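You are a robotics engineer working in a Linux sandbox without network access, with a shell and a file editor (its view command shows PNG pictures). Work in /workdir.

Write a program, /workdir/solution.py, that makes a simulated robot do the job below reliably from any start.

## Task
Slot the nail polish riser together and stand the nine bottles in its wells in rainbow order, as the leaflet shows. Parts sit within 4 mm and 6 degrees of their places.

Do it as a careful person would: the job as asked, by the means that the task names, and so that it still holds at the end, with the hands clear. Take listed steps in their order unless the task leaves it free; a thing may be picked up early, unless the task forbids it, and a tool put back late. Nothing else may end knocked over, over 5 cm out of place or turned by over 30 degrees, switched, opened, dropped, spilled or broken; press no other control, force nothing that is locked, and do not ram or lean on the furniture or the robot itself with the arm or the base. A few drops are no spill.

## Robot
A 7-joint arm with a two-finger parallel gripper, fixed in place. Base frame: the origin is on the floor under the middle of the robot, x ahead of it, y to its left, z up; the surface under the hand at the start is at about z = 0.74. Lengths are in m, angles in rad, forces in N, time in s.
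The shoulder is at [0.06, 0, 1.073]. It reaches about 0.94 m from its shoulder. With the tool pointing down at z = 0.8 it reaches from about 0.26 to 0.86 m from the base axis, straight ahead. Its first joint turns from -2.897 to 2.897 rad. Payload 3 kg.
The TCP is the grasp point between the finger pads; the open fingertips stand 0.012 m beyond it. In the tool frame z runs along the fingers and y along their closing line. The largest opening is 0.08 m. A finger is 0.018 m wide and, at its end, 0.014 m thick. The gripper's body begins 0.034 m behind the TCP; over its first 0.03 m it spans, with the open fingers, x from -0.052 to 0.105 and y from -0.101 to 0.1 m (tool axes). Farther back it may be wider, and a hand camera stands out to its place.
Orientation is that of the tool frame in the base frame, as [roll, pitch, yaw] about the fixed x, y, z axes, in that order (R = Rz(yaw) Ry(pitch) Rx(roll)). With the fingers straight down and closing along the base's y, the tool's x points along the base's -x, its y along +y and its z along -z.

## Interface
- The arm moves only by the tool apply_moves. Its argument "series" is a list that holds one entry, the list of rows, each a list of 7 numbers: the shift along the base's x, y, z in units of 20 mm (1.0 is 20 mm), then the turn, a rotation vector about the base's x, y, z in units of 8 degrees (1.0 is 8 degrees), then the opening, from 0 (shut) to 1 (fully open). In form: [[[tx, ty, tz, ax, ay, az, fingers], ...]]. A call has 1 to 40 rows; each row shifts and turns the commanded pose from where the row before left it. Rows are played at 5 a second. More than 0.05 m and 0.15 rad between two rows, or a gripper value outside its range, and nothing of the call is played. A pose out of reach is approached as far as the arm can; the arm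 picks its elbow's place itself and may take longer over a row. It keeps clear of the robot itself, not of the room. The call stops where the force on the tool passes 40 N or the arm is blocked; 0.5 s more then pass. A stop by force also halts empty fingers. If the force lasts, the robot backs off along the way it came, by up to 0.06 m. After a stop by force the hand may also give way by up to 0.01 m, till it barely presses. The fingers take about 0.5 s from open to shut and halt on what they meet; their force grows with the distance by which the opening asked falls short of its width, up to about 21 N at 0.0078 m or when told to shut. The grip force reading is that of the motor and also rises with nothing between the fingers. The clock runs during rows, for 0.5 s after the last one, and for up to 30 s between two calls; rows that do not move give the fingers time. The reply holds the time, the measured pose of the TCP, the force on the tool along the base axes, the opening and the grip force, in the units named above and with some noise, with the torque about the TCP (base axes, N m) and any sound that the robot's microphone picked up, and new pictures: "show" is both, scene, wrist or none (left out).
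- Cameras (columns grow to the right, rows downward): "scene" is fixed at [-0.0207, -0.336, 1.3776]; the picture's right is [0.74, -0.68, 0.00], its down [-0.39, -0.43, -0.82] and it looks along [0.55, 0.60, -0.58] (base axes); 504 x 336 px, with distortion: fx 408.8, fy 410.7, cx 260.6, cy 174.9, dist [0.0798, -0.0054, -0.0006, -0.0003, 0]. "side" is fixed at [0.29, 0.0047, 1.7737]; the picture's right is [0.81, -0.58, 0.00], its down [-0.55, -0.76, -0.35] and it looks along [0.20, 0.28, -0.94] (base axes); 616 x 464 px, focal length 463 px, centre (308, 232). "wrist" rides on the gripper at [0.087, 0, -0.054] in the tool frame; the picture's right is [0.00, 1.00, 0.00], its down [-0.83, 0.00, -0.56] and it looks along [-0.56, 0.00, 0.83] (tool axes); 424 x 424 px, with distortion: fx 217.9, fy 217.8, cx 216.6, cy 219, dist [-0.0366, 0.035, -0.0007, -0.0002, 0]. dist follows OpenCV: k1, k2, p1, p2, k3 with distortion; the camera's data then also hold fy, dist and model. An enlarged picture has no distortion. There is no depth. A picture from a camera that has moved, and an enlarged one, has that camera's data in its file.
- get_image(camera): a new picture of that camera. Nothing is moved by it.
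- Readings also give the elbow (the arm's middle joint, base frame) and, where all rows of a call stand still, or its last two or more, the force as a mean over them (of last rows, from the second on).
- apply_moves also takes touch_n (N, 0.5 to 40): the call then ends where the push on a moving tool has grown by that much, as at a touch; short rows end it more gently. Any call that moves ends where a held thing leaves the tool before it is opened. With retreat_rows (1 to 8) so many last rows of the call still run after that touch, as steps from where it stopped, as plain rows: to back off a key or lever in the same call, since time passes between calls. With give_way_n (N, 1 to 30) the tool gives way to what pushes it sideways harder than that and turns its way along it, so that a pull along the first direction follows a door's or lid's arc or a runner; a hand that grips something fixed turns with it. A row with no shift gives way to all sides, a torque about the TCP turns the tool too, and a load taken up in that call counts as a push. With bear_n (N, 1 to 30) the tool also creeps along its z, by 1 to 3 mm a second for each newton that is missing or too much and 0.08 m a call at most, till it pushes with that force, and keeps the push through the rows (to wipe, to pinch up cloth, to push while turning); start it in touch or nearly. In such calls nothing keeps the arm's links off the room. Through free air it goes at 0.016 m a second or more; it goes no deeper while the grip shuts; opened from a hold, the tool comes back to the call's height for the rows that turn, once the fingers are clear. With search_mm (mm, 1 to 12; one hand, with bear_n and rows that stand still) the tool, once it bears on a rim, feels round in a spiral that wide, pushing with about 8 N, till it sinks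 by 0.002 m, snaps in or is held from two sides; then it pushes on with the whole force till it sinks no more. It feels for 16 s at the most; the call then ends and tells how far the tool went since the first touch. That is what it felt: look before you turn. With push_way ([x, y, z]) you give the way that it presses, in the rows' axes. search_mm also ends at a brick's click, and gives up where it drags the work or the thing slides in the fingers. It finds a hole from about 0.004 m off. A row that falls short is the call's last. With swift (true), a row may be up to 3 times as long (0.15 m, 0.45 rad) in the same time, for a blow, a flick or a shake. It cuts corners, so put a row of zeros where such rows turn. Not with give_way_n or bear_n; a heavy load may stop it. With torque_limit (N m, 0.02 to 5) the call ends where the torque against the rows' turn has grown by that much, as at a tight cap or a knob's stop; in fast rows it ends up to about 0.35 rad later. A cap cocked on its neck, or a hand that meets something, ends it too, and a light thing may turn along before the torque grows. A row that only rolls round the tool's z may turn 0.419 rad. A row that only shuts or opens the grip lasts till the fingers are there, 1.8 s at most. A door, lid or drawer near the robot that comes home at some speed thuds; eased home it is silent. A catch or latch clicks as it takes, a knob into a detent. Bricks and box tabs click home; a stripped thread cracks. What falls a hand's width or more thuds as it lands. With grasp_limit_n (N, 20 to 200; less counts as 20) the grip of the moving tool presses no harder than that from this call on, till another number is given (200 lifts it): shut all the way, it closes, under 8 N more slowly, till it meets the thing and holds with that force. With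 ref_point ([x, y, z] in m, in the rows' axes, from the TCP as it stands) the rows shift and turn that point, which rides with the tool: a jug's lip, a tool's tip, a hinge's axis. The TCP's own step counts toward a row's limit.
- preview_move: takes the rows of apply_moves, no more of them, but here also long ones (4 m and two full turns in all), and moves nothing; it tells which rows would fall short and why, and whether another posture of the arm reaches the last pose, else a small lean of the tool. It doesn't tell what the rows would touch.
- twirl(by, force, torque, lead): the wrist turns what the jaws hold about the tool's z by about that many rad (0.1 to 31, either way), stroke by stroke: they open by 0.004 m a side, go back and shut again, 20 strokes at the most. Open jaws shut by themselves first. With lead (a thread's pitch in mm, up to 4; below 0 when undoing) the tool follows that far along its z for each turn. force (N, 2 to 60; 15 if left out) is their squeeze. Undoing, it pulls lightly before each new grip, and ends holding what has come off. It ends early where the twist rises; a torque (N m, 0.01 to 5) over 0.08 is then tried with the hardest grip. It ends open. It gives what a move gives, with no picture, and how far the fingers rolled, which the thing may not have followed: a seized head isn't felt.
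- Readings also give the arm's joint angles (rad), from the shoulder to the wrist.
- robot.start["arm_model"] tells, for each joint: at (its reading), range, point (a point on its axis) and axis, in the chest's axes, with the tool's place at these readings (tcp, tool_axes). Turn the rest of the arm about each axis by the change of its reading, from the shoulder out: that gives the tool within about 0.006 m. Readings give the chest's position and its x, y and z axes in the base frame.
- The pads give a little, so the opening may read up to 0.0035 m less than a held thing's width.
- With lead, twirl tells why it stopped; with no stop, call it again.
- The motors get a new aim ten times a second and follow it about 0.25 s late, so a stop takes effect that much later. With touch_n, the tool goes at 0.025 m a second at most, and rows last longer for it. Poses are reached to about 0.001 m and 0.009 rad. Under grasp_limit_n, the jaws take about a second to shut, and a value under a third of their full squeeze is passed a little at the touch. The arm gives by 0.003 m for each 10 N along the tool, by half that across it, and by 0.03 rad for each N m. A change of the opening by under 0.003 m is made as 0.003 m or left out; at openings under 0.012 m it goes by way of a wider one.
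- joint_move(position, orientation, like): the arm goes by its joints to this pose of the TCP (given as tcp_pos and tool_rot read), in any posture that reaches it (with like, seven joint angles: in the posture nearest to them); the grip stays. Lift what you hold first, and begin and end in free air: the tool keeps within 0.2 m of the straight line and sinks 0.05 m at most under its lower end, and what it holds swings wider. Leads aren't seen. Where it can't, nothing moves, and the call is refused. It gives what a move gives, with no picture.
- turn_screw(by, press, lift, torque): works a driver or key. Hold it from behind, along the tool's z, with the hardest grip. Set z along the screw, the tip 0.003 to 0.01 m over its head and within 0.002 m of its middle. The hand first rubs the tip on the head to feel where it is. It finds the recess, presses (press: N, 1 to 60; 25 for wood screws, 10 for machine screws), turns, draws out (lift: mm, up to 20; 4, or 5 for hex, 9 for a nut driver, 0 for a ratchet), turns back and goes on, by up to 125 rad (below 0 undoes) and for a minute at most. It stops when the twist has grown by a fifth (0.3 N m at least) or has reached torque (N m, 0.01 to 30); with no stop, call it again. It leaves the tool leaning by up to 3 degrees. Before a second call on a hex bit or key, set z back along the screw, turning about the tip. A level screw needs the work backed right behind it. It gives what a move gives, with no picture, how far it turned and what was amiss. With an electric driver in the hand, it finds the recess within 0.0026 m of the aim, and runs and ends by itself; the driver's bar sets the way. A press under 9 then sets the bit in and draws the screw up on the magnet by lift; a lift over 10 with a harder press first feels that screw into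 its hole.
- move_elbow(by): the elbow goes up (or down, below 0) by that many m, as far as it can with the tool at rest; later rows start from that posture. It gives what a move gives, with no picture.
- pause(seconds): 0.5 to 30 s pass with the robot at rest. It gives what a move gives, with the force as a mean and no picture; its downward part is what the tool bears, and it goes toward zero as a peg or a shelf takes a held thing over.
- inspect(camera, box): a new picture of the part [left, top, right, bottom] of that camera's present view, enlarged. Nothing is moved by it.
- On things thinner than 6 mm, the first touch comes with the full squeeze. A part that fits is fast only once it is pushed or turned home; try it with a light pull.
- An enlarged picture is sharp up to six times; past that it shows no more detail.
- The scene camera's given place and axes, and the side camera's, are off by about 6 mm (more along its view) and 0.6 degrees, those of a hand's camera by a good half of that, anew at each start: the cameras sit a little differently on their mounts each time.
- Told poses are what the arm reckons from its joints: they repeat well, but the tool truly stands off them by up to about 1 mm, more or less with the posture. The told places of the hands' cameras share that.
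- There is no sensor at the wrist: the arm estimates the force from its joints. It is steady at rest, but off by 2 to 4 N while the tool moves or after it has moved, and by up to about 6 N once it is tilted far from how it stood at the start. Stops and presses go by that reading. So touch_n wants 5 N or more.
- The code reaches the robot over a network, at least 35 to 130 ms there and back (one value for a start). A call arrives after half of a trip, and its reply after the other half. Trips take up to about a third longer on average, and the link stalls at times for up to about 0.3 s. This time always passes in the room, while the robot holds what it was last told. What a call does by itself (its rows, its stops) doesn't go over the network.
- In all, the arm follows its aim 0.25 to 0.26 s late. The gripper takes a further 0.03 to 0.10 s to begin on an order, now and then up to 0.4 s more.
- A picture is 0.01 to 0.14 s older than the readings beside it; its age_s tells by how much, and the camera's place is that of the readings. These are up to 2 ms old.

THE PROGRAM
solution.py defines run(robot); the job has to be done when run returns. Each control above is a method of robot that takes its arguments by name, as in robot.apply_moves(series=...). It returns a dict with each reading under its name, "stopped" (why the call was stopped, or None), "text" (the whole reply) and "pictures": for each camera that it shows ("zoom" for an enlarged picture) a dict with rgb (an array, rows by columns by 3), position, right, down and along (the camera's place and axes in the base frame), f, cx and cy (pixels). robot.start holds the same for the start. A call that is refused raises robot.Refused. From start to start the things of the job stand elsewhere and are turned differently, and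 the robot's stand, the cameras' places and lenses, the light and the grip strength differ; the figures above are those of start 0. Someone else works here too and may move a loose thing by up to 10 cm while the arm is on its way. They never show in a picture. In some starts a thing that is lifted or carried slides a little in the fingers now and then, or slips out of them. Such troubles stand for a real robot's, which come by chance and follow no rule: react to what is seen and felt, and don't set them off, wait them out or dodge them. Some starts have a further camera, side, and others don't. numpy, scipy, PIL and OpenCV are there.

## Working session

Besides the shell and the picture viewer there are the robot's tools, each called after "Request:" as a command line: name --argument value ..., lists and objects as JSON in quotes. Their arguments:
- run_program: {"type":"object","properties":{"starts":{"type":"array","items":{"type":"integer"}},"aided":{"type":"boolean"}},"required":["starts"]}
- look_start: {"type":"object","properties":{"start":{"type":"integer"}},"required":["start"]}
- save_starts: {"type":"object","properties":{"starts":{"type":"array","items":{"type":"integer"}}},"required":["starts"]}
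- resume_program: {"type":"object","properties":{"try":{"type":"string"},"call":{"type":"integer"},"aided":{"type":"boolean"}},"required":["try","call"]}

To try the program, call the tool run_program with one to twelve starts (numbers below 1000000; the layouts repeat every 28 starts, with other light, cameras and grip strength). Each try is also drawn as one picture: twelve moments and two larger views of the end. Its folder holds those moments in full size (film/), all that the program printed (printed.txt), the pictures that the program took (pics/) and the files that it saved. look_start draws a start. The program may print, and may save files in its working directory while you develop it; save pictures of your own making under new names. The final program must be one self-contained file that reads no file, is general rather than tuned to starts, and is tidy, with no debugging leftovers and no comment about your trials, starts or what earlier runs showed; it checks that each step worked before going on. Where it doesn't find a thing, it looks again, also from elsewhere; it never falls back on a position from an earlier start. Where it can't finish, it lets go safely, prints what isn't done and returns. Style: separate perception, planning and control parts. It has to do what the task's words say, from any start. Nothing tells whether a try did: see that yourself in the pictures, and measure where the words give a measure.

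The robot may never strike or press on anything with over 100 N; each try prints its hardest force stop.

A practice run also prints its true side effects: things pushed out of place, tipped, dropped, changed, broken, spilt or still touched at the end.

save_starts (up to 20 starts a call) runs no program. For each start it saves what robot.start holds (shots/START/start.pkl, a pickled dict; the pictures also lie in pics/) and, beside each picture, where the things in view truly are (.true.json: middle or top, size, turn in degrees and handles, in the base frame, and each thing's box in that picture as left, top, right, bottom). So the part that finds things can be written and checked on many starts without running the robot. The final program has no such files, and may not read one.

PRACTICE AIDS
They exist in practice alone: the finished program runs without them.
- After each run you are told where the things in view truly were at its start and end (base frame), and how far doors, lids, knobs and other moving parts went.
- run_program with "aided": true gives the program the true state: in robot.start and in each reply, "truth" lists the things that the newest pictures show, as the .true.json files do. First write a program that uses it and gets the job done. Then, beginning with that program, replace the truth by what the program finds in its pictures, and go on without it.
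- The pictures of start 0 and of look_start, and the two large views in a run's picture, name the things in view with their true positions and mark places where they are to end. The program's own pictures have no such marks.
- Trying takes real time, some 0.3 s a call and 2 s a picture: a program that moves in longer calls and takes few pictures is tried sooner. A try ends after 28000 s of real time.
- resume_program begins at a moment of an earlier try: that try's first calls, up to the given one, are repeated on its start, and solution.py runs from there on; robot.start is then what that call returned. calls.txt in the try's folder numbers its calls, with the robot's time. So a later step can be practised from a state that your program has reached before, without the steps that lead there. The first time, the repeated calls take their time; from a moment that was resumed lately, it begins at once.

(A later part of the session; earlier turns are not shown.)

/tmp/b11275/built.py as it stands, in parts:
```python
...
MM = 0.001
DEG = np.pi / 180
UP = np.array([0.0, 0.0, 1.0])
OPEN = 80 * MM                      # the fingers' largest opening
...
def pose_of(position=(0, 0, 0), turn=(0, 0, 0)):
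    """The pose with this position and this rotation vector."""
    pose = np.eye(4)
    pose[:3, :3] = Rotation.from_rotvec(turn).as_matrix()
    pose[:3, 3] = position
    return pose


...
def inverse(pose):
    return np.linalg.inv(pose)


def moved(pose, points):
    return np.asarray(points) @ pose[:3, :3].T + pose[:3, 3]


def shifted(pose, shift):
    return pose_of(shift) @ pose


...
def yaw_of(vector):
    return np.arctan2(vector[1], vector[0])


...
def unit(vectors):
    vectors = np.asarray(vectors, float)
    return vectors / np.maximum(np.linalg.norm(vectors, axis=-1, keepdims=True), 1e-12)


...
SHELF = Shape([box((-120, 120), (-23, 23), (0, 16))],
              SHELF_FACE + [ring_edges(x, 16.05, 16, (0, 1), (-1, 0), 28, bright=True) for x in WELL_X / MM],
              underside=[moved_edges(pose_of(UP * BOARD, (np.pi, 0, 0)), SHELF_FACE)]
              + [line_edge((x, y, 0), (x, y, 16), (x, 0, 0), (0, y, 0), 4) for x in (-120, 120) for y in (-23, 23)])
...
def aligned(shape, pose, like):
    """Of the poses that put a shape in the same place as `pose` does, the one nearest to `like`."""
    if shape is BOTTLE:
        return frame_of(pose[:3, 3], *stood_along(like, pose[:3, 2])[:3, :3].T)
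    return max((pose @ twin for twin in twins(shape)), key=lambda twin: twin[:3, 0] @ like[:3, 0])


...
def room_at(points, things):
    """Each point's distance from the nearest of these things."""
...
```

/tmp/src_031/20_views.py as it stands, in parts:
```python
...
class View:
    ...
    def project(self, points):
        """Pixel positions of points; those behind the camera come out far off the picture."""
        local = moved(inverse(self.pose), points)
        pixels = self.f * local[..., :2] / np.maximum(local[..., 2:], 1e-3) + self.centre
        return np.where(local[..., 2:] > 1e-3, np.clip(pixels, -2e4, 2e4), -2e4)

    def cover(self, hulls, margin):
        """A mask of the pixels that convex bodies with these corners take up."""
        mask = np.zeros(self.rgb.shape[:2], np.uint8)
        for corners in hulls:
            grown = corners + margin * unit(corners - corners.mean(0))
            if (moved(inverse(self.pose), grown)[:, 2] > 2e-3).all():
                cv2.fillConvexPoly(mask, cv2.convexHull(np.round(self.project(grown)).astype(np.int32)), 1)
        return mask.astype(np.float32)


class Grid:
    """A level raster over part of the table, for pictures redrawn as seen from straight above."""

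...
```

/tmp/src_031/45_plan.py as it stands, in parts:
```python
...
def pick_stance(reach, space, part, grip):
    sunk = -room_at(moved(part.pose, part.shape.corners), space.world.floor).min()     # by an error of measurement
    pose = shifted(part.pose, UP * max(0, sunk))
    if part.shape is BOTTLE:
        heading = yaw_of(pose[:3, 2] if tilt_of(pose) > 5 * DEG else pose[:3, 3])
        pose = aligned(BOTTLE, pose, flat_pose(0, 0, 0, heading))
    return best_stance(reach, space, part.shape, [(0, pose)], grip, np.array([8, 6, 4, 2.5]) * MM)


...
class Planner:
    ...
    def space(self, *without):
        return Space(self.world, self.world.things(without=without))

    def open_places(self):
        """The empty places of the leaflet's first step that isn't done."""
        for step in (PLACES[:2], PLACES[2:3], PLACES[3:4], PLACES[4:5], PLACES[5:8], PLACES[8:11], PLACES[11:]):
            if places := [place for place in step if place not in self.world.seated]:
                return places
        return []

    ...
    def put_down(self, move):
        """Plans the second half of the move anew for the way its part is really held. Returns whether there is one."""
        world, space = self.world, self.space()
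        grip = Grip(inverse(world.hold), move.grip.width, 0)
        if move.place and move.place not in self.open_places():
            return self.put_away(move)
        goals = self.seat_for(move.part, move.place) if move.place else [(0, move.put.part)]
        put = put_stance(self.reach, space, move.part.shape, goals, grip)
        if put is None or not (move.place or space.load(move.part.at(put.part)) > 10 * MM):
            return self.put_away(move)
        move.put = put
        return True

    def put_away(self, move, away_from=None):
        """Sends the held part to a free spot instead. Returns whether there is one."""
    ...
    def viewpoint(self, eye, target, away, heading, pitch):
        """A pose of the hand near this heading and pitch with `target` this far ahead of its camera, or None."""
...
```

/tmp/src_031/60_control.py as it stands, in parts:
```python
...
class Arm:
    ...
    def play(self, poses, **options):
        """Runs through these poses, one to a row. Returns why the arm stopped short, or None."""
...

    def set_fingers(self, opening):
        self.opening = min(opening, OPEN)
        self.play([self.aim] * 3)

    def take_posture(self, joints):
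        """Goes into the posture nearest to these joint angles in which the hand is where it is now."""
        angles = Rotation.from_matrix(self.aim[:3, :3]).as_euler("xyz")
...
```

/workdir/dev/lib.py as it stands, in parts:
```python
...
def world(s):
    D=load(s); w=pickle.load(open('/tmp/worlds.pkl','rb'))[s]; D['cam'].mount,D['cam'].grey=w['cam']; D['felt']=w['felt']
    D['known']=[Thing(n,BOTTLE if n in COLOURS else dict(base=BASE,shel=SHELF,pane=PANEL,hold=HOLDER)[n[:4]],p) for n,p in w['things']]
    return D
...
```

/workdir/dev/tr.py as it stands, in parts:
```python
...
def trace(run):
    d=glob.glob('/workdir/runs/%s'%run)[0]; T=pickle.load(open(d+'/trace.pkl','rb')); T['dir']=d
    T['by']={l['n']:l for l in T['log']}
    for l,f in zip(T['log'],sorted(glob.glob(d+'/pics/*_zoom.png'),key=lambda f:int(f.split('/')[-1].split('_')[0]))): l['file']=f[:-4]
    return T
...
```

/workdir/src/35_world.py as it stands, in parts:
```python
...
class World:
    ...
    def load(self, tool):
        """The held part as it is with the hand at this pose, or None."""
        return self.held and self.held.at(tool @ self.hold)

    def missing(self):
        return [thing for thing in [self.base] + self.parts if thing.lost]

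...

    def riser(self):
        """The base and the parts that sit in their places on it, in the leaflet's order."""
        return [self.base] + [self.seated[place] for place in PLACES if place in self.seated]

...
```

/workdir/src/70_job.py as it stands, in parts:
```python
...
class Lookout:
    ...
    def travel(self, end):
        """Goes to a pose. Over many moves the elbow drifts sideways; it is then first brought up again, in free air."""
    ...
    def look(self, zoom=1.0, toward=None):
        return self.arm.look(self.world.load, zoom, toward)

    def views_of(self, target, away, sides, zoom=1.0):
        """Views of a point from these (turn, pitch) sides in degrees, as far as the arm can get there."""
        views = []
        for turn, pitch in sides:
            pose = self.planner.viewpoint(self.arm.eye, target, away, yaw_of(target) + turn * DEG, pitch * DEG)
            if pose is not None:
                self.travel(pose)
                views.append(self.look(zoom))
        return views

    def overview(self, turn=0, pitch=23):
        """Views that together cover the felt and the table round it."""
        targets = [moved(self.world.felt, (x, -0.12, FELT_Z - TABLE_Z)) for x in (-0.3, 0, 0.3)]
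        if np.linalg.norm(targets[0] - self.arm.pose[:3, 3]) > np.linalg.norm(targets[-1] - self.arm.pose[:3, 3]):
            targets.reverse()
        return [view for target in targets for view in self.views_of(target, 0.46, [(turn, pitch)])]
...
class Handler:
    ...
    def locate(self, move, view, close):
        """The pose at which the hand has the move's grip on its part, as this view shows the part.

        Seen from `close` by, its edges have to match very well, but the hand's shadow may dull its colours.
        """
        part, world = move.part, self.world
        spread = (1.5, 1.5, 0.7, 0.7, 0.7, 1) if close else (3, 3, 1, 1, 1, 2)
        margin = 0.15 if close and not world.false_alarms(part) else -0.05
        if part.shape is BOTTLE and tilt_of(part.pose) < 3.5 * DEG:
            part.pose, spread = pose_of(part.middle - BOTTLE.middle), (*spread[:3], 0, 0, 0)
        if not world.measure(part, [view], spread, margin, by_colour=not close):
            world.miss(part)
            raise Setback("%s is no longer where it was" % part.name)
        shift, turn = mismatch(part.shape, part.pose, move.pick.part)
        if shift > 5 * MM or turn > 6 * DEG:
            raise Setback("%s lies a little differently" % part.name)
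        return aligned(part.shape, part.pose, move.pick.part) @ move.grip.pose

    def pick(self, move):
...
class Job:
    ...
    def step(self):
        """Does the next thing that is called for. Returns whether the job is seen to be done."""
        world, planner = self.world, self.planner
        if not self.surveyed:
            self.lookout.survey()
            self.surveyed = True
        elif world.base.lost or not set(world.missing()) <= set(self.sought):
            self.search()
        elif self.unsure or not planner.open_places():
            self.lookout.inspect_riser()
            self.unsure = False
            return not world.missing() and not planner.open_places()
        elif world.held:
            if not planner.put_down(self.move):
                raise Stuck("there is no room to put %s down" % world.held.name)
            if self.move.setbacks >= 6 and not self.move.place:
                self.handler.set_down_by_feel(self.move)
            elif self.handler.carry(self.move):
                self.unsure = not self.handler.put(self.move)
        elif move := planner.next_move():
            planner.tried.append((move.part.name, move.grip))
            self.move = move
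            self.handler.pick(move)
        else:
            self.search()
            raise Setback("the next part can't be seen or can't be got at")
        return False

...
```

```bash
cd /workdir; cat runs/034_start182/printed.txt | head -30; wc -l runs/034_start182/trace.txt; cut -c1-190 runs/034_start182/trace.txt | sed -n 30,110p
```

```text
Setback: the riser is no longer where it was
Stopped: it isn't getting any further. Not in place: left panel, right panel, bottom shelf, middle shelf, top shelf, red, orange, yellow, green, teal, blue, purple, pink, black.
84 runs/034_start182/trace.txt
  56   146   riser True m 0.97 n 59 [ 0.4  0.1 -0.  -0.  -0.   0.1] 
  56   146   measure panel 1 True m 0.85 n 182 [ 0.1 -0.2  0.2 -0.1  0.1  0. ] 
  60   153   riser True m 0.77 n 967 [ 0.  0. -0. -0. -0. -0.] 
  60   153 INSPECTED 2 views; base tilt 0.2  | left panel [-0.5 -0.5  0.  -0.2  0.2  0.1] | right panel [ 0.1  0.7 -0.2 -0.1 -0.1  0.1] 2
  60   153 PICK shelf 3 -> bottom shelf cost 2.1 at [0.511 0.571 0.755] tilt 0 pick [90. -0.  0.] put [-11.  -0.   0.] open 58 real 62s
  62   166   measure shelf 3 True m 0.96 n 137 [ 1.1 -0.1  0.5  0.  -0.1 -0.1] 
  64   171   measure shelf 3 True m 0.96 n 121 [-0.2  0.1  0.3  0.1 -0.  -0.1] 
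  66   174 PUT shelf 3 -> bottom shelf
  68   179   hold True m 0.94 n 114 [ 0.1 -0.6 -0.3  0.2  0.   0.1] 
  68   179   riser False m 0.47 n 44 [0. 0. 0. 0. 0. 0.] 
  68   179 SETBACK the riser is no longer where it was
  72   188   measure shelf 1 False m 0.37 n 337 [ 0.  0.  0. -0.  0.  0.] 
  72   188   measure shelf 2 False m 0.33 n 369 [ 0. -0. -0.  0. -0.  0.] 
  72   188   measure yellow False m 0.42 n 279 [ 0.  0.  0. -0. -0.  0.] 
  72   188   measure blue False m 0.46 n 225 [ 0. -0.  0. -0. -0.  0.] 
  72   188   measure purple False m 0.40 n 281 [ 0.  0.  0.  0.  0. -0.] 
  72   188   measure pink False m 0.49 n 276 [-0.  0.  0.  0.  0.  0.] 
  72   188   measure black False m 0.41 n 276 [-0. -0.  0.  0.  0. -0.] 
  72   188 find -> missing ['base', 'shelf 2', 'yellow', 'blue', 'purple', 'pink', 'black']
  74   222   measure shelf 1 False m 0.25 n 140 [-0. -0.  0.  0.  0.  0.] 
  84   238   measure red False m 0.42 n 484 [ 0.  0. -0. -0. -0. -0.] 
  84   238   measure orange False m 0.40 n 552 [-0.  0.  0.  0.  0. -0.] 
  84   238   measure green False m 0.37 n 524 [-0.  0.  0. -0.  0.  0.] 
  84   238   measure teal False m 0.20 n 520 [-0.  0.  0.  0.  0. -0.] 
  84   238 find -> missing ['base', 'shelf 2', 'red', 'orange', 'yellow', 'green', 'teal', 'blue', 'purple', 'pink', 'black']
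  94   286   measure shelf 1 False m 0.69 n 210 [ 0.  0.  0. -0.  0.  0.] 
  94   286 find -> missing ['base', 'shelf 1', 'shelf 2', 'red', 'orange', 'yellow', 'green', 'teal', 'blue', 'purple', 'pink', 'black']
 104   334 find -> missing ['base', 'shelf 1', 'shelf 2', 'red', 'orange', 'green', 'teal', 'purple', 'pink', 'black']
 106   369   measure blue False m 0.13 n 138 [ 0.  0. -0.  0. -0. -0.] 
 110   377   measure yellow False m 0.41 n 276 [-0.  0.  0.  0. -0. -0.] 
 110   377 find -> missing ['base', 'shelf 2', 'orange', 'yellow', 'green', 'teal', 'blue', 'purple', 'pink', 'black']
 112   411   measure shelf 1 False m 0.25 n 210 [ 0.  0.  0.  0.  0. -0.] 
 114   414 Traceback (most recent call last):
  File "sol", line 2243, in run
  File "sol", line 2147, in run
  File "sol", line 2122, in work
  File "sol", line 2195, in g
  File "sol", line 2082, in step
  File "sol", line 2070, in search
  File "sol", line 1843, in search
  File "sol", line 1806, in overview
  File "sol", line 1797, in views_of
  File "sol", line 1786, in travel
  File "sol", line 1775, in cross
  File "sol", line 1719, in follow
  File "sol", line 1704, in play
  File "sol", line 2174, in g
  File "/workdir/dev/replay.py", line 26, in apply_moves
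    t=s.check('apply_moves'); J=s.job(); A=J.arm
  File "/workdir/dev/replay.py", line 23, in check
    if s.k>=min(limit,len(pics)) or calls[s.n][3]!=name: raise RuntimeError('replay ends at call %d picture %d'%(s.n+1,s.k))
                                                         ^^^^^^^^^^^^^^^^^^^^^^^^^^^^^^^^^^^^^^^^^^^^^^^^^^^^^^^^^^^^^^^^^^^
RuntimeError: replay ends at call 115 picture 52

 114   414 END real 445s cpu 447s mem 252
```

```bash
cd /workdir; cat /tmp/mont.py; ls runs/034_start182/pics | head -80 | tr '\n' ' '; python /tmp/mont.py 034_start182 27 36
```

```text
import cv2,glob,numpy as np,sys
run,a,b=sys.argv[1],int(sys.argv[2]),int(sys.argv[3]); S=int(sys.argv[4]) if len(sys.argv)>4 else 380
fs=sorted(glob.glob(f'/workdir/runs/{run}/pics/*_zoom.png'))[a:b]
ims=[]
for i,f in enumerate(fs):
    im=cv2.resize(cv2.imread(f),(S,S)); cv2.putText(im,'%d:'%(a+i)+f.split('/')[-1][:3],(5,20),0,0.7,(0,255,255),2); ims.append(im)
while len(ims)%4: ims.append(ims[0]*0)
cv2.imwrite('/tmp/mont.png',np.vstack([np.hstack(ims[i:i+4]) for i in range(0,len(ims),4)]))
000_scene.json 000_scene.png 000_side.json 000_side.png 000_wrist.json 000_wrist.png 002_zoom.json 002_zoom.png 005_zoom.json 005_zoom.png 007_zoom.json 007_zoom.png 010_zoom.json 010_zoom.png 012_zoom.json 012_zoom.png 015_zoom.json 015_zoom.png 017_zoom.json 017_zoom.png 020_zoom.json 020_zoom.png 023_zoom.json 023_zoom.png 025_zoom.json 025_zoom.png 028_zoom.json 028_zoom.png 031_zoom.json 031_zoom.png 036_zoom.json 036_zoom.png 038_zoom.json 038_zoom.png 042_zoom.json 042_zoom.png 045_zoom.json 045_zoom.png 048_zoom.json 048_zoom.png 050_zoom.json 050_zoom.png 053_zoom.json 053_zoom.png 055_zoom.json 055_zoom.png 060_zoom.json 060_zoom.png 063_zoom.json 063_zoom.png 066_zoom.json 066_zoom.png 069_zoom.json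 069_zoom.png 072_zoom.json 072_zoom.png 074_zoom.json 074_zoom.png 077_zoom.json 077_zoom.png 079_zoom.json 079_zoom.png 084_zoom.json 084_zoom.png 086_zoom.json 086_zoom.png 088_zoom.json 088_zoom.png 091_zoom.json 091_zoom.png 093_zoom.json 093_zoom.png 095_zoom.json 095_zoom.png 097_zoom.json 097_zoom.png 100_zoom.json 100_zoom.png 102_zoom.json 102_zoom.png 
```

View /tmp/mont.png

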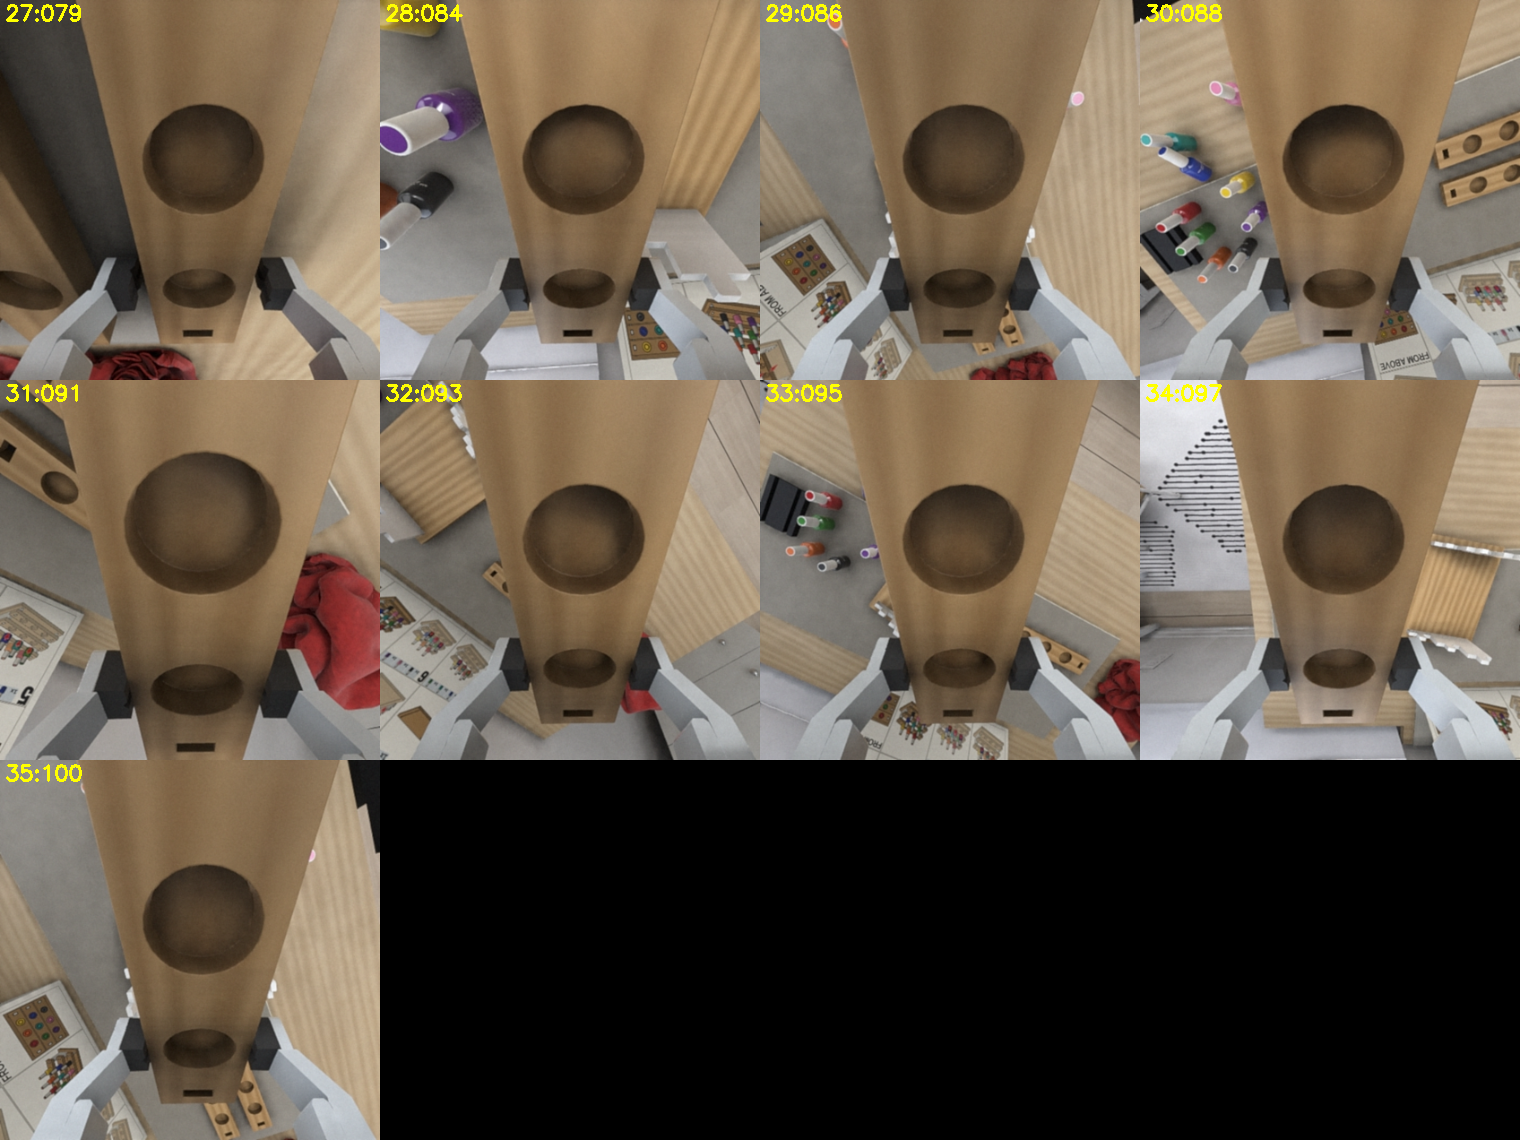

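```bash
cd /workdir; cat > solution.py <<'E'
def run(robot):
    print(robot.start["text"][:900])
E
ls runs | tail -3
```

```text
034_start189
034_start190
034_start191
```

Request:
resume_program --try "034_start181" --call 69

```text
start 181: the program ran to its end; ended at 192 s after 0 calls; force stops 0; side effects: none; picture: runs/036_start181/film.png
truly, at the start (base frame, m): riser base middle [0.351, 0.64, 0.756], turned 136.0 degrees; stepped side panel middle [0.557, 0.316, 0.803], turned -45.0 degrees; stepped side panel middle [0.591, 0.282, 0.803], turned -45.0 degrees; riser shelf middle [0.208, 0.596, 0.756], turned -42.0 degrees; riser shelf middle [0.018, 0.614, 0.748], turned 123.0 degrees; riser shelf middle [0.173, 0.838, 0.756], turned -45.0 degrees; polish bottle middle [0.34, 0.465, 0.787], turned 87.0 degrees; polish bottle middle [0.328, 0.375, 0.779], turned 117.0 degrees; polish bottle middle [0.38, 0.405, 0.787], turned -45.0 degrees; polish bottle middle [0.46, 0.405, 0.787], turned 44.0 degrees; polish bottle middle [0.412, 0.451, 0.787], turned -96.0 degrees; polish bottle middle [0.548, 0.429, 0.787], turned 143.0 degrees; polish bottle middle [0.416, 0.359, 0.787], turned -131.0 degrees; polish bottle middle [0.519, 0.348, 0.787], turned -1.0 degrees; polish bottle middle [0.34, 0.262, 0.779], turned -10.0 degrees
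truly, at the end (base frame, m): riser base middle [0.351, 0.64, 0.756], turned 136.0 degrees; stepped side panel middle [0.275, 0.713, 0.804], turned -44.0 degrees; stepped side panel middle [0.427, 0.568, 0.804], turned -44.0 degrees; riser shelf middle [0.208, 0.596, 0.756], turned -42.0 degrees; riser shelf middle [0.018, 0.614, 0.748], turned 123.0 degrees; riser shelf middle [0.173, 0.838, 0.756], turned -45.0 degrees; polish bottle middle [0.34, 0.465, 0.787], turned 87.0 degrees; polish bottle middle [0.328, 0.375, 0.779], turned 117.0 degrees; polish bottle middle [0.38, 0.405, 0.787], turned -45.0 degrees; polish bottle middle [0.46, 0.405, 0.787], turned 44.0 degrees; polish bottle middle [0.412, 0.451, 0.787], turned -96.0 degrees; polish bottle middle [0.548, 0.429, 0.787], turned 143.0 degrees; polish bottle middle [0.416, 0.359, 0.787], turned -131.0 degrees; polish bottle middle [0.519, 0.348, 0.787], turned -1.0 degrees; polish bottle middle [0.34, 0.262, 0.779], turned -10.0 degrees; beige felt board middle [0.367, 0.637, 0.744], turned -45.0 degrees
clock: 192.1
tcp_pos: [0.0202, 0.6152, 0.7556]
tool_rot: [-3.04, -0.002, -0.995]
wrist_force: [-1.1, -0.1, 0.9]
moment: [0.05, -0.07, 0.2]
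width: 0.0624
grasp_force: 0.0
joint angles: [1.314, 0.747, 0.318, 1.92, -0.623, 0.527, -0.056]
elbow: [0.104, 0.2699, 1.2518]
joints allow a turn about the tool's z of: [2.793, -3.84]
chest position: [0.0001, 0.0001, 1.0729]
chest axes: [[1.0, 0.0, 0.0], [0.0, 1.0, 0.0], [0.0, 0.0, 1.0]]
```

Request:
resume_program --try "034_start181" --call 250

```text
start 181: the program ran to its end; ended at 529 s after 0 calls; force stops 1, the hardest at 40 N; side effects: riser pink is still touched; picture: runs/037_start181/film.png
truly, at the start (base frame, m): riser base middle [0.351, 0.64, 0.756], turned 136.0 degrees; stepped side panel middle [0.557, 0.316, 0.803], turned -45.0 degrees; stepped side panel middle [0.591, 0.282, 0.803], turned -45.0 degrees; riser shelf middle [0.208, 0.596, 0.756], turned -42.0 degrees; riser shelf middle [0.018, 0.614, 0.748], turned 123.0 degrees; riser shelf middle [0.173, 0.838, 0.756], turned -45.0 degrees; polish bottle middle [0.34, 0.465, 0.787], turned 87.0 degrees; polish bottle middle [0.328, 0.375, 0.779], turned 117.0 degrees; polish bottle middle [0.38, 0.405, 0.787], turned -45.0 degrees; polish bottle middle [0.46, 0.405, 0.787], turned 44.0 degrees; polish bottle middle [0.412, 0.451, 0.787], turned -96.0 degrees; polish bottle middle [0.548, 0.429, 0.787], turned 143.0 degrees; polish bottle middle [0.416, 0.359, 0.787], turned -131.0 degrees; polish bottle middle [0.519, 0.348, 0.787], turned -1.0 degrees; polish bottle middle [0.34, 0.262, 0.779], turned -10.0 degrees
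truly, at the end (base frame, m): riser base middle [0.351, 0.64, 0.756], turned 136.0 degrees; stepped side panel middle [0.276, 0.713, 0.804], turned -44.0 degrees; stepped side panel middle [0.427, 0.567, 0.804], turned -44.0 degrees; riser shelf middle [0.352, 0.641, 0.816], turned -44.0 degrees; riser shelf middle [0.317, 0.604, 0.786], turned 136.0 degrees; riser shelf middle [0.386, 0.677, 0.846], turned -44.0 degrees; polish bottle middle [0.341, 0.718, 0.883], turned -10.0 degrees; polish bottle middle [0.386, 0.676, 0.883], turned 55.0 degrees; polish bottle middle [0.429, 0.634, 0.883], turned -136.0 degrees; polish bottle middle [0.309, 0.683, 0.853], turned -10.0 degrees; polish bottle middle [0.352, 0.64, 0.853], turned -113.0 degrees; polish bottle middle [0.395, 0.6, 0.853], turned 135.0 degrees; polish bottle middle [0.274, 0.644, 0.823], turned -168.0 degrees; polish bottle middle [0.319, 0.602, 0.833], turned 12.0 degrees; polish bottle middle [0.34, 0.262, 0.779], turned -10.0 degrees; beige felt board middle [0.367, 0.637, 0.744], turned -45.0 degrees
clock: 529.1
tcp_pos: [0.3187, 0.6008, 0.8608]
tool_rot: [3.14, 0.178, -2.593]
wrist_force: [-0.4, 0.0, 1.2]
moment: [-0.02, -0.04, 0.0]
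width: 0.0179
grasp_force: 34.9
joint angles: [1.1, 0.543, 0.077, 1.922, -0.274, 0.548, 0.838]
elbow: [0.161, 0.2109, 1.3008]
joints allow a turn about the tool's z of: [1.92, -4.887]
chest position: [0.0001, 0.0001, 1.0729]
chest axes: [[1.0, 0.0, 0.0], [0.0, 1.0, 0.0], [0.0, 0.0, 1.0]]
stops so far: 1, the hardest at 40 N
stopped in row 4: the force on the tool changed by as much as was asked; the commanded pose now lies on the row's line, as far along as the tool got
```

```bash
cd /workdir; cat > solution.py <<'E'
def run(robot):
    print([line for line in robot.start["text"].split("\n") if "stop" in line or "force" in line or "tcp" in line])
E
```

```text
(no output)
```

Request:
resume_program --try "034_start181" --call 109

```text
start 181: the program ran to its end; ended at 270 s after 0 calls; force stops 1, the hardest at 40 N; side effects: none; picture: runs/038_start181/film.png
truly, at the start (base frame, m): riser base middle [0.351, 0.64, 0.756], turned 136.0 degrees; stepped side panel middle [0.557, 0.316, 0.803], turned -45.0 degrees; stepped side panel middle [0.591, 0.282, 0.803], turned -45.0 degrees; riser shelf middle [0.208, 0.596, 0.756], turned -42.0 degrees; riser shelf middle [0.018, 0.614, 0.748], turned 123.0 degrees; riser shelf middle [0.173, 0.838, 0.756], turned -45.0 degrees; polish bottle middle [0.34, 0.465, 0.787], turned 87.0 degrees; polish bottle middle [0.328, 0.375, 0.779], turned 117.0 degrees; polish bottle middle [0.38, 0.405, 0.787], turned -45.0 degrees; polish bottle middle [0.46, 0.405, 0.787], turned 44.0 degrees; polish bottle middle [0.412, 0.451, 0.787], turned -96.0 degrees; polish bottle middle [0.548, 0.429, 0.787], turned 143.0 degrees; polish bottle middle [0.416, 0.359, 0.787], turned -131.0 degrees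; polish bottle middle [0.519, 0.348, 0.787], turned -1.0 degrees; polish bottle middle [0.34, 0.262, 0.779], turned -10.0 degrees
truly, at the end (base frame, m): riser base middle [0.351, 0.64, 0.756], turned 136.0 degrees; stepped side panel middle [0.275, 0.713, 0.804], turned -44.0 degrees; stepped side panel middle [0.427, 0.567, 0.804], turned -44.0 degrees; riser shelf middle [0.35, 0.64, 0.816], turned -44.0 degrees; riser shelf middle [0.317, 0.604, 0.786], turned 136.0 degrees; riser shelf middle [0.173, 0.838, 0.756], turned -45.0 degrees; polish bottle middle [0.34, 0.465, 0.787], turned 87.0 degrees; polish bottle middle [0.328, 0.375, 0.779], turned 117.0 degrees; polish bottle middle [0.38, 0.405, 0.787], turned -45.0 degrees; polish bottle middle [0.46, 0.405, 0.787], turned 44.0 degrees; polish bottle middle [0.412, 0.451, 0.787], turned -96.0 degrees; polish bottle middle [0.548, 0.429, 0.787], turned 143.0 degrees; polish bottle middle [0.416, 0.359, 0.787], turned -131.0 degrees; polish bottle middle [0.519, 0.348, 0.787], turned -1.0 degrees; polish bottle middle [0.34, 0.262, 0.779], turned -10.0 degrees; beige felt board middle [0.367, 0.637, 0.744], turned -45.0 degrees
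['tcp_pos: [0.2692, 0.4909, 1.0798]', 'wrist_force: [-1.7, 0.1, 0.6]', 'grasp_force: 0.0', 'stops so far: 1, the hardest at 40 N']
```

Request:
resume_program --try "034_start181" --call 83

```text
start 181: the program ran to its end; ended at 219 s after 0 calls; force stops 1, the hardest at 40 N; side effects: riser shelf is still touched; picture: runs/039_start181/film.png
truly, at the start (base frame, m): riser base middle [0.351, 0.64, 0.756], turned 136.0 degrees; stepped side panel middle [0.557, 0.316, 0.803], turned -45.0 degrees; stepped side panel middle [0.591, 0.282, 0.803], turned -45.0 degrees; riser shelf middle [0.208, 0.596, 0.756], turned -42.0 degrees; riser shelf middle [0.018, 0.614, 0.748], turned 123.0 degrees; riser shelf middle [0.173, 0.838, 0.756], turned -45.0 degrees; polish bottle middle [0.34, 0.465, 0.787], turned 87.0 degrees; polish bottle middle [0.328, 0.375, 0.779], turned 117.0 degrees; polish bottle middle [0.38, 0.405, 0.787], turned -45.0 degrees; polish bottle middle [0.46, 0.405, 0.787], turned 44.0 degrees; polish bottle middle [0.412, 0.451, 0.787], turned -96.0 degrees; polish bottle middle [0.548, 0.429, 0.787], turned 143.0 degrees; polish bottle middle [0.416, 0.359, 0.787], turned -131.0 degrees; polish bottle middle [0.519, 0.348, 0.787], turned -1.0 degrees; polish bottle middle [0.34, 0.262, 0.779], turned -10.0 degrees
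truly, at the end (base frame, m): riser base middle [0.351, 0.64, 0.756], turned 136.0 degrees; stepped side panel middle [0.273, 0.715, 0.804], turned -44.0 degrees; stepped side panel middle [0.425, 0.57, 0.804], turned -44.0 degrees; riser shelf middle [0.208, 0.596, 0.756], turned -42.0 degrees; riser shelf middle [0.315, 0.605, 0.787], turned 136.0 degrees; riser shelf middle [0.173, 0.838, 0.756], turned -45.0 degrees; polish bottle middle [0.34, 0.465, 0.787], turned 87.0 degrees; polish bottle middle [0.328, 0.375, 0.779], turned 117.0 degrees; polish bottle middle [0.38, 0.405, 0.787], turned -45.0 degrees; polish bottle middle [0.46, 0.405, 0.787], turned 44.0 degrees; polish bottle middle [0.412, 0.451, 0.787], turned -96.0 degrees; polish bottle middle [0.548, 0.429, 0.787], turned 143.0 degrees; polish bottle middle [0.416, 0.359, 0.787], turned -131.0 degrees; polish bottle middle [0.519, 0.348, 0.787], turned -1.0 degrees; polish bottle middle [0.34, 0.262, 0.779], turned -10.0 degrees; beige felt board middle [0.367, 0.637, 0.744], turned -45.0 degrees
['tcp_pos: [0.3298, 0.5907, 0.7924]', 'wrist_force: [-0.5, -1.1, 1.2]', 'grasp_force: 34.9', 'stops so far: 1, the hardest at 40 N', "stopped in row 10: the force on the tool changed by as much as was asked; the commanded pose now lies on the row's line, as far along as the tool got"]
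```

Request:
resume_program --try "034_start181" --call 76

```text
start 181: the program ran to its end; ended at 207 s after 0 calls; force stops 1, the hardest at 40 N; side effects: none; picture: runs/040_start181/film.png
truly, at the start (base frame, m): riser base middle [0.351, 0.64, 0.756], turned 136.0 degrees; stepped side panel middle [0.557, 0.316, 0.803], turned -45.0 degrees; stepped side panel middle [0.591, 0.282, 0.803], turned -45.0 degrees; riser shelf middle [0.208, 0.596, 0.756], turned -42.0 degrees; riser shelf middle [0.018, 0.614, 0.748], turned 123.0 degrees; riser shelf middle [0.173, 0.838, 0.756], turned -45.0 degrees; polish bottle middle [0.34, 0.465, 0.787], turned 87.0 degrees; polish bottle middle [0.328, 0.375, 0.779], turned 117.0 degrees; polish bottle middle [0.38, 0.405, 0.787], turned -45.0 degrees; polish bottle middle [0.46, 0.405, 0.787], turned 44.0 degrees; polish bottle middle [0.412, 0.451, 0.787], turned -96.0 degrees; polish bottle middle [0.548, 0.429, 0.787], turned 143.0 degrees; polish bottle middle [0.416, 0.359, 0.787], turned -131.0 degrees; polish bottle middle [0.519, 0.348, 0.787], turned -1.0 degrees; polish bottle middle [0.34, 0.262, 0.779], turned -10.0 degrees
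truly, at the end (base frame, m): riser base middle [0.351, 0.64, 0.756], turned 136.0 degrees; stepped side panel middle [0.275, 0.713, 0.804], turned -44.0 degrees; stepped side panel middle [0.427, 0.568, 0.804], turned -44.0 degrees; riser shelf middle [0.208, 0.596, 0.756], turned -42.0 degrees; riser shelf middle [0.02, 0.615, 0.748], turned 123.0 degrees; riser shelf middle [0.173, 0.838, 0.756], turned -45.0 degrees; polish bottle middle [0.34, 0.465, 0.787], turned 87.0 degrees; polish bottle middle [0.328, 0.375, 0.779], turned 117.0 degrees; polish bottle middle [0.38, 0.405, 0.787], turned -45.0 degrees; polish bottle middle [0.46, 0.405, 0.787], turned 44.0 degrees; polish bottle middle [0.412, 0.451, 0.787], turned -96.0 degrees; polish bottle middle [0.548, 0.429, 0.787], turned 143.0 degrees; polish bottle middle [0.416, 0.359, 0.787], turned -131.0 degrees; polish bottle middle [0.519, 0.348, 0.787], turned -1.0 degrees; polish bottle middle [0.34, 0.262, 0.779], turned -10.0 degrees; beige felt board middle [0.367, 0.637, 0.744], turned -45.0 degrees
['tcp_pos: [0.0316, 0.5974, 0.7534]', 'wrist_force: [-1.2, 0.1, 0.7]', 'mean force: [-0.27, -2.42, 3.97]', 'grasp_force: 0.2', 'stops so far: 1, the hardest at 40 N', 'stopped in row 1: the force on the tool passed its limit at 40 N (the readings are from after the stop); the commanded pose is now the measured one']
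```

```bash
cd /workdir/dev; cat tr.py; python - <<'E'
import pickle,numpy as np
np.set_printoptions(precision=4,suppress=True,linewidth=200)
d=pickle.load(open('/workdir/runs/034_start181/trace.pkl','rb'))
for l in d['log']:
    if 66<=l['n']<=81:
        print(l['n'],l['who'],l['tool'][:3,3],l['tool'][:3,2],l['width'],[ (n,p[:3,3]) for n,p,lost in l['world']['things'] if n=='shelf 2'])
E
```

```text
from lib import *
import json
def trace(run):
    d=glob.glob('/workdir/runs/%s'%run)[0]; T=pickle.load(open(d+'/trace.pkl','rb')); T['dir']=d
    T['by']={l['n']:l for l in T['log']}
    for l,f in zip(T['log'],sorted(glob.glob(d+'/pics/*_zoom.png'),key=lambda f:int(f.split('/')[-1].split('_')[0]))): l['file']=f[:-4]
    return T
def world_of(sn):
    W=World(sn['felt'])
    for t,(n,p,lost) in zip([W.base]+W.parts,sn['things']): t.pose,t.lost=frame_of(p[:3,3],*p[:3,:3].T),lost
    for k,(p,lo,hi) in sn['clutter'].items():
        W.clutter[k]=Thing(k,HOLDER if k=='holder' else Shape([box(*zip(lo/MM,hi/MM),12)]),p)
    W.held=next((t for t in W.parts if t.name==sn['held']),None); W.hold=sn['hold']
    W.by={t.name:t for t in [W.base]+W.parts}
    if 'seated' in sn: W.seated={p:W.by[sn['seated'][p.name]] for p in PLACES if p.name in sn['seated']}
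    else: W.note_places()
    return W
def pic(T,n,kind='zoom'):
    f=T['by'][n]['file']; p=json.load(open(f+'.json')); p['rgb']=cv2.imread(f+'.png')[...,::-1].copy(); return p
def view(T,n,W=None,cam=None):
    l=T['by'][n]; W=W or world_of(l['world']); last=T['log'][-1]
    v=View(pic(T,n),cam or Camera(last['mount'],last['grey']),l['tool'],l['width'],W.load(l['tool'])); v.truth=l['truth']; v.n=n
    return v,W
66 views_of [0.3427 0.6009 1.0619] [-0.0607 -0.2485 -0.9667] 0.016 [('shelf 2', array([0.0225, 0.6137, 0.7428]))]
68 pick [0.0205 0.6138 0.8393] [ 0.1003  0.0588 -0.9932] 0.062 [('shelf 2', array([0.0225, 0.6137, 0.7428]))]
70 pick [0.0198 0.6157 0.7557] [ 0.084   0.0563 -0.9949] 0.062 [('shelf 2', array([0.0214, 0.6152, 0.7391]))]
73 pick [0.0308 0.5991 0.8371] [-0.0059  0.0003 -1.    ] 0.062 [('shelf 2', array([0.0207, 0.6148, 0.7388]))]
75 pick [0.031  0.5986 0.7535] [-0.0053 -0.0005 -1.    ] 0.062 [('shelf 2', array([0.0202, 0.6149, 0.7382]))]
79 carry [0.3317 0.5904 0.8706] [ 0.005   0.0102 -0.9999] 0.046 [('shelf 2', array([0.0206, 0.6148, 0.7386]))]
81 insert [0.3289 0.591  0.8201] [-0.0022 -0.002  -1.    ] 0.046 [('shelf 2', array([0.3195, 0.6055, 0.8551]))]
```

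```bash
cd /workdir; cp -r src /tmp/src_034; python - <<'E'
import re
def sub(path, old, new):
    s=open(path).read(); assert s.count(old)==1,(path,old,s.count(old)); open(path,'w').write(s.replace(old,new))
sub('src/20_views.py','''            grown = corners + margin * unit(corners - corners.mean(0))
            if (moved(inverse(self.pose), grown)[:, 2] > 2e-3).all():
                cv2.fillConvexPoly(mask, cv2.convexHull(np.round(self.project(grown)).astype(np.int32)), 1)
''','''            grown = corners + margin * unit(corners - corners.mean(0))
            depths = moved(inverse(self.pose), grown)[:, 2] - 5 * MM      # what reaches behind the camera is cut off
            ahead, behind = np.flatnonzero(depths > 0), np.flatnonzero(depths <= 0)
            cuts = [grown[i] + (grown[j] - grown[i]) * depths[i] / (depths[i] - depths[j]) for i in ahead for j in behind]
            if len(ahead):
                outline = self.project(np.vstack([grown[ahead], *cuts]))
                cv2.fillConvexPoly(mask, cv2.convexHull(np.round(outline).astype(np.int32)), 1)
''')
sub('src/35_world.py','''    def riser(self):
''','''    def on_floor(self, part):
        """The part's pose, raised out of the floor where an error of measurement has sunk it in."""
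        sunk = -room_at(moved(part.pose, part.shape.corners), self.floor).min()
        return shifted(part.pose, UP * max(0, sunk))

    def riser(self):
''')
sub('src/45_plan.py','''    sunk = -room_at(moved(part.pose, part.shape.corners), space.world.floor).min()     # by an error of measurement
    pose = shifted(part.pose, UP * max(0, sunk))
''','''    pose = space.world.on_floor(part)
''')
sub('src/45_plan.py','''        if move.place and move.place not in self.open_places():
            return self.put_away(move)
''','''        if move.place and (world.base.lost or move.place not in self.open_places()):
            return self.put_away(move, away_from=world.base)
''')
sub('src/60_control.py','''    def set_fingers(self, opening):
        self.opening = min(opening, OPEN)
        self.play([self.aim] * 3)
''','''    def set_fingers(self, opening):
        """Opens or shuts the fingers; a little higher up if their tips meet the floor on the way."""
        self.opening = min(opening, OPEN)
        if self.play([self.aim] * 3):
            self.play([shifted(self.aim, UP * 1.5 * MM)] * 3)
''')
sub('src/70_job.py','''        """Views of a point from these (turn, pitch) sides in degrees, as far as the arm can get there."""
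        views = []
        for turn, pitch in sides:
            pose = self.planner.viewpoint(self.arm.eye, target, away, yaw_of(target) + turn * DEG, pitch * DEG)
            if pose is not None:
                self.travel(pose)
                views.append(self.look(zoom))
        return views
''','''        """Views of a point from these (turn, pitch) sides in degrees, as far as the arm can get there.

        A shelf in the hand hides the middle of the picture, so the camera then looks past it.
        """
        aside = 32 * DEG if self.world.held and self.world.held.shape is SHELF else 0
        views = []
        for turn, pitch in sides:
            eye = self.arm.eye @ pose_of(turn=(0, aside * (-1) ** len(views), 0))
            pose = self.planner.viewpoint(eye, target, away, yaw_of(target) + turn * DEG, pitch * DEG)
            if pose is not None:
                self.travel(pose)
                views.append(self.look(zoom, target))
        return views
''')
sub('src/70_job.py','''        return aligned(part.shape, part.pose, move.pick.part) @ move.grip.pose
''','''        return aligned(part.shape, world.on_floor(part), move.pick.part) @ move.grip.pose
''')
sub('src/70_job.py','''        elif world.base.lost or not set(world.missing()) <= set(self.sought):
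''','''        elif (world.base.lost and not world.held) or not set(world.missing()) <= set(self.sought):
''')
E
dev/build.sh final; for r in 180 186; do (python dev/replay.py 034_start$r $r > /tmp/rep_$r.txt 2>&1 &); done; sleep 200; for r in 180 186; do echo == $r; grep -n -B8 -A14 SETBACK runs/034_start$r/trace.txt | cut -c1-180; done
```

```text
== 180
116- 164   359   measure yellow True m 0.85 n 114 [ 0.7  0.9  0.1 -1.4 -0.  -0. ] 
117- 164   359 PICK red -> red cost 0.6 at [0.302 0.654 0.882] tilt 1 pick [80. -1.  0.] put [255.   3.   1.] open 34 real 85s
118- 166   363   measure red True m 0.91 n 110 [ 1.2 -0.1  0.   0.   0.   0. ] 
119- 168   368   measure red True m 0.81 n 110 [-0.6 -0.1  0.2  0.   0.   0. ] 
120- 170   371 PUT red -> red
121- 172   377   hold True m 0.91 n 99 [0. 0. 0. 0. 0. 0.] 
122- 172   377   riser True m 0.63 n 639 [-0.1  0.3 -0.2 -0.1  0.1  0.1] 
123- 172   377   measure shelf 2 True m 0.49 n 158 [-1.3 -2.5 -3.2  1.4  1.  -0. ] 
124: 172   377 SETBACK the riser stands a little differently
125- 176   390   riser True m 0.81 n 1216 [-0.1 -0.6 -0.  -0.2  0.7  0. ] 
126- 176   390 INSPECTED 2 views; base tilt 0.7  | left panel [ 0.8 -1.1 -0.2 -0.6 -0.8  0.3] | right panel [-0.2 -0.   0.6 -0.5 -0.  -0.2] | top shelf [ 0.2  1.1  0.9  0.7 -0.   0
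127- 176   390 PUT red -> red
128- 178   398   hold True m 0.89 n 99 [0. 0. 0. 0. 0. 0.] 
129- 178   398   riser True m 0.84 n 571 [-0.1 -0.3 -0.4  0.2 -0.5 -0.1] 
130- 178   398   measure shelf 2 True m 0.93 n 82 [ 0.2  0.6 -0.  -0.  -0.  -0.2] 
131- 180   401   hold True m 0.82 n 104 [0. 0. 0. 0. 0. 0.] 
132- 180   401   riser True m 0.85 n 469 [ 0.3  0.1  0.3 -0.1  0.   0.1] 
133- 180   401   measure shelf 2 True m 0.62 n 79 [ 0.2  0.4  0.  -0.  -0.1 -0.1] 
134- 183   406   hold True m 0.85 n 78 [0. 0. 0. 0. 0. 0.] 
135- 183   406   PRESS 7 height -0.3 [-0.6  0.3 -0.4  0.3 -0.3  0. ]
136- 186   409   riser True m 0.85 n 615 [-0.1 -0.3 -0.3  0.   0.  -0.1] 
137- 186   409   measure red True m 0.86 n 113 [ 0.1 -0.2  0.  -0.3  0.   0. ] 
138- 186   409 PICK green -> green cost 0.8 at [0.505 0.352 0.787] tilt 0 pick [ 35. -10.  -0.] put [  0. -10.  -0.] open 34 real 96s
== 186
49-  82   203   riser True m 0.88 n 29 [-0.   0.4 -0.  -0.   0.   0.1] 
50-  85   207   hold True m 0.94 n 131 [ 0.4 -0.  -0.1  0.  -3.3  0.1] 
51-  85   207   PRESS 7 height 15.5 [ 0.2  0.3  7.5 -0.4 -3.8 -0. ]
52-  87   208   hold True m 0.91 n 131 [-0.   0.1  0.  -0.1 -0.   0. ] 
53-  87   208   riser True m 0.88 n 25 [ 0.1  0.   0.  -0.  -0.  -0. ] 
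54-  90   211   hold True m 0.93 n 112 [ 0.8 -0.1  0.1  0.1 -7.4 -0.1] 
55-  90   211   PRESS 7 height 31.5 [-0.2  0.7 15.8  0.1 -7.5  0.4]
56-  92   212   hold True m 0.92 n 112 [ 0.   0.1 -0.  -0.  -0.1 -0. ] 
57:  92   212 SETBACK shelf 3 has swung in the fingers
58-  97   224   riser True m 0.77 n 174 [-0.1  0.   0.  -0.2  0.1 -0. ] 
59-  97   224 INSPECTED 2 views; base tilt 0.2  | left panel [-0.6  0.   0.5 -0.1  0.3  0.2] | right panel [ 0.1  0.9 -0.4 -0.1  0.1  0.3] 2
60-  97   224 PUT shelf 3 -> bottom shelf
61-  99   232   hold True m 0.93 n 112 [-0. -0.  0. -0. -0. -0.] 
62-  99   232   riser True m 0.78 n 77 [ 0.2 -0.2  0.5 -0.1 -0.   0.1] 
63-  99   232   measure panel 1 True m 0.71 n 36 [ 0.  0.  0.  0. -0. -0.] 
64- 101   235   hold True m 0.93 n 112 [ 0.  -0.   0.   0.  -0.2  0. ] 
65- 101   235   riser None m 0.86 n 20 [ 0.  0.  0. -0.  0.  0.] 
66- 104   239   hold True m 0.97 n 106 [ 0.5 -0.   0.   0.  -3.9  0. ] 
67- 104   239   PRESS 7 height 15.6 [ 0.8  0.1  7.  -0.3 -4.1 -0.1]
68- 106   240   hold True m 0.95 n 109 [ 0.1 -0.  -0.   0.1 -0.1  0.1] 
69- 106   240   riser None m 0.98 n 17 [ 0.  0.  0. -0.  0.  0.] 
70- 109   243   hold True m 0.96 n 111 [ 0.2  0.  -0.   0.  -0.6  0. ] 
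71- 109   243   PRESS 7 height 15.2 [-0.5  0.5 14.4  0.1 -0.4  0. ]
```

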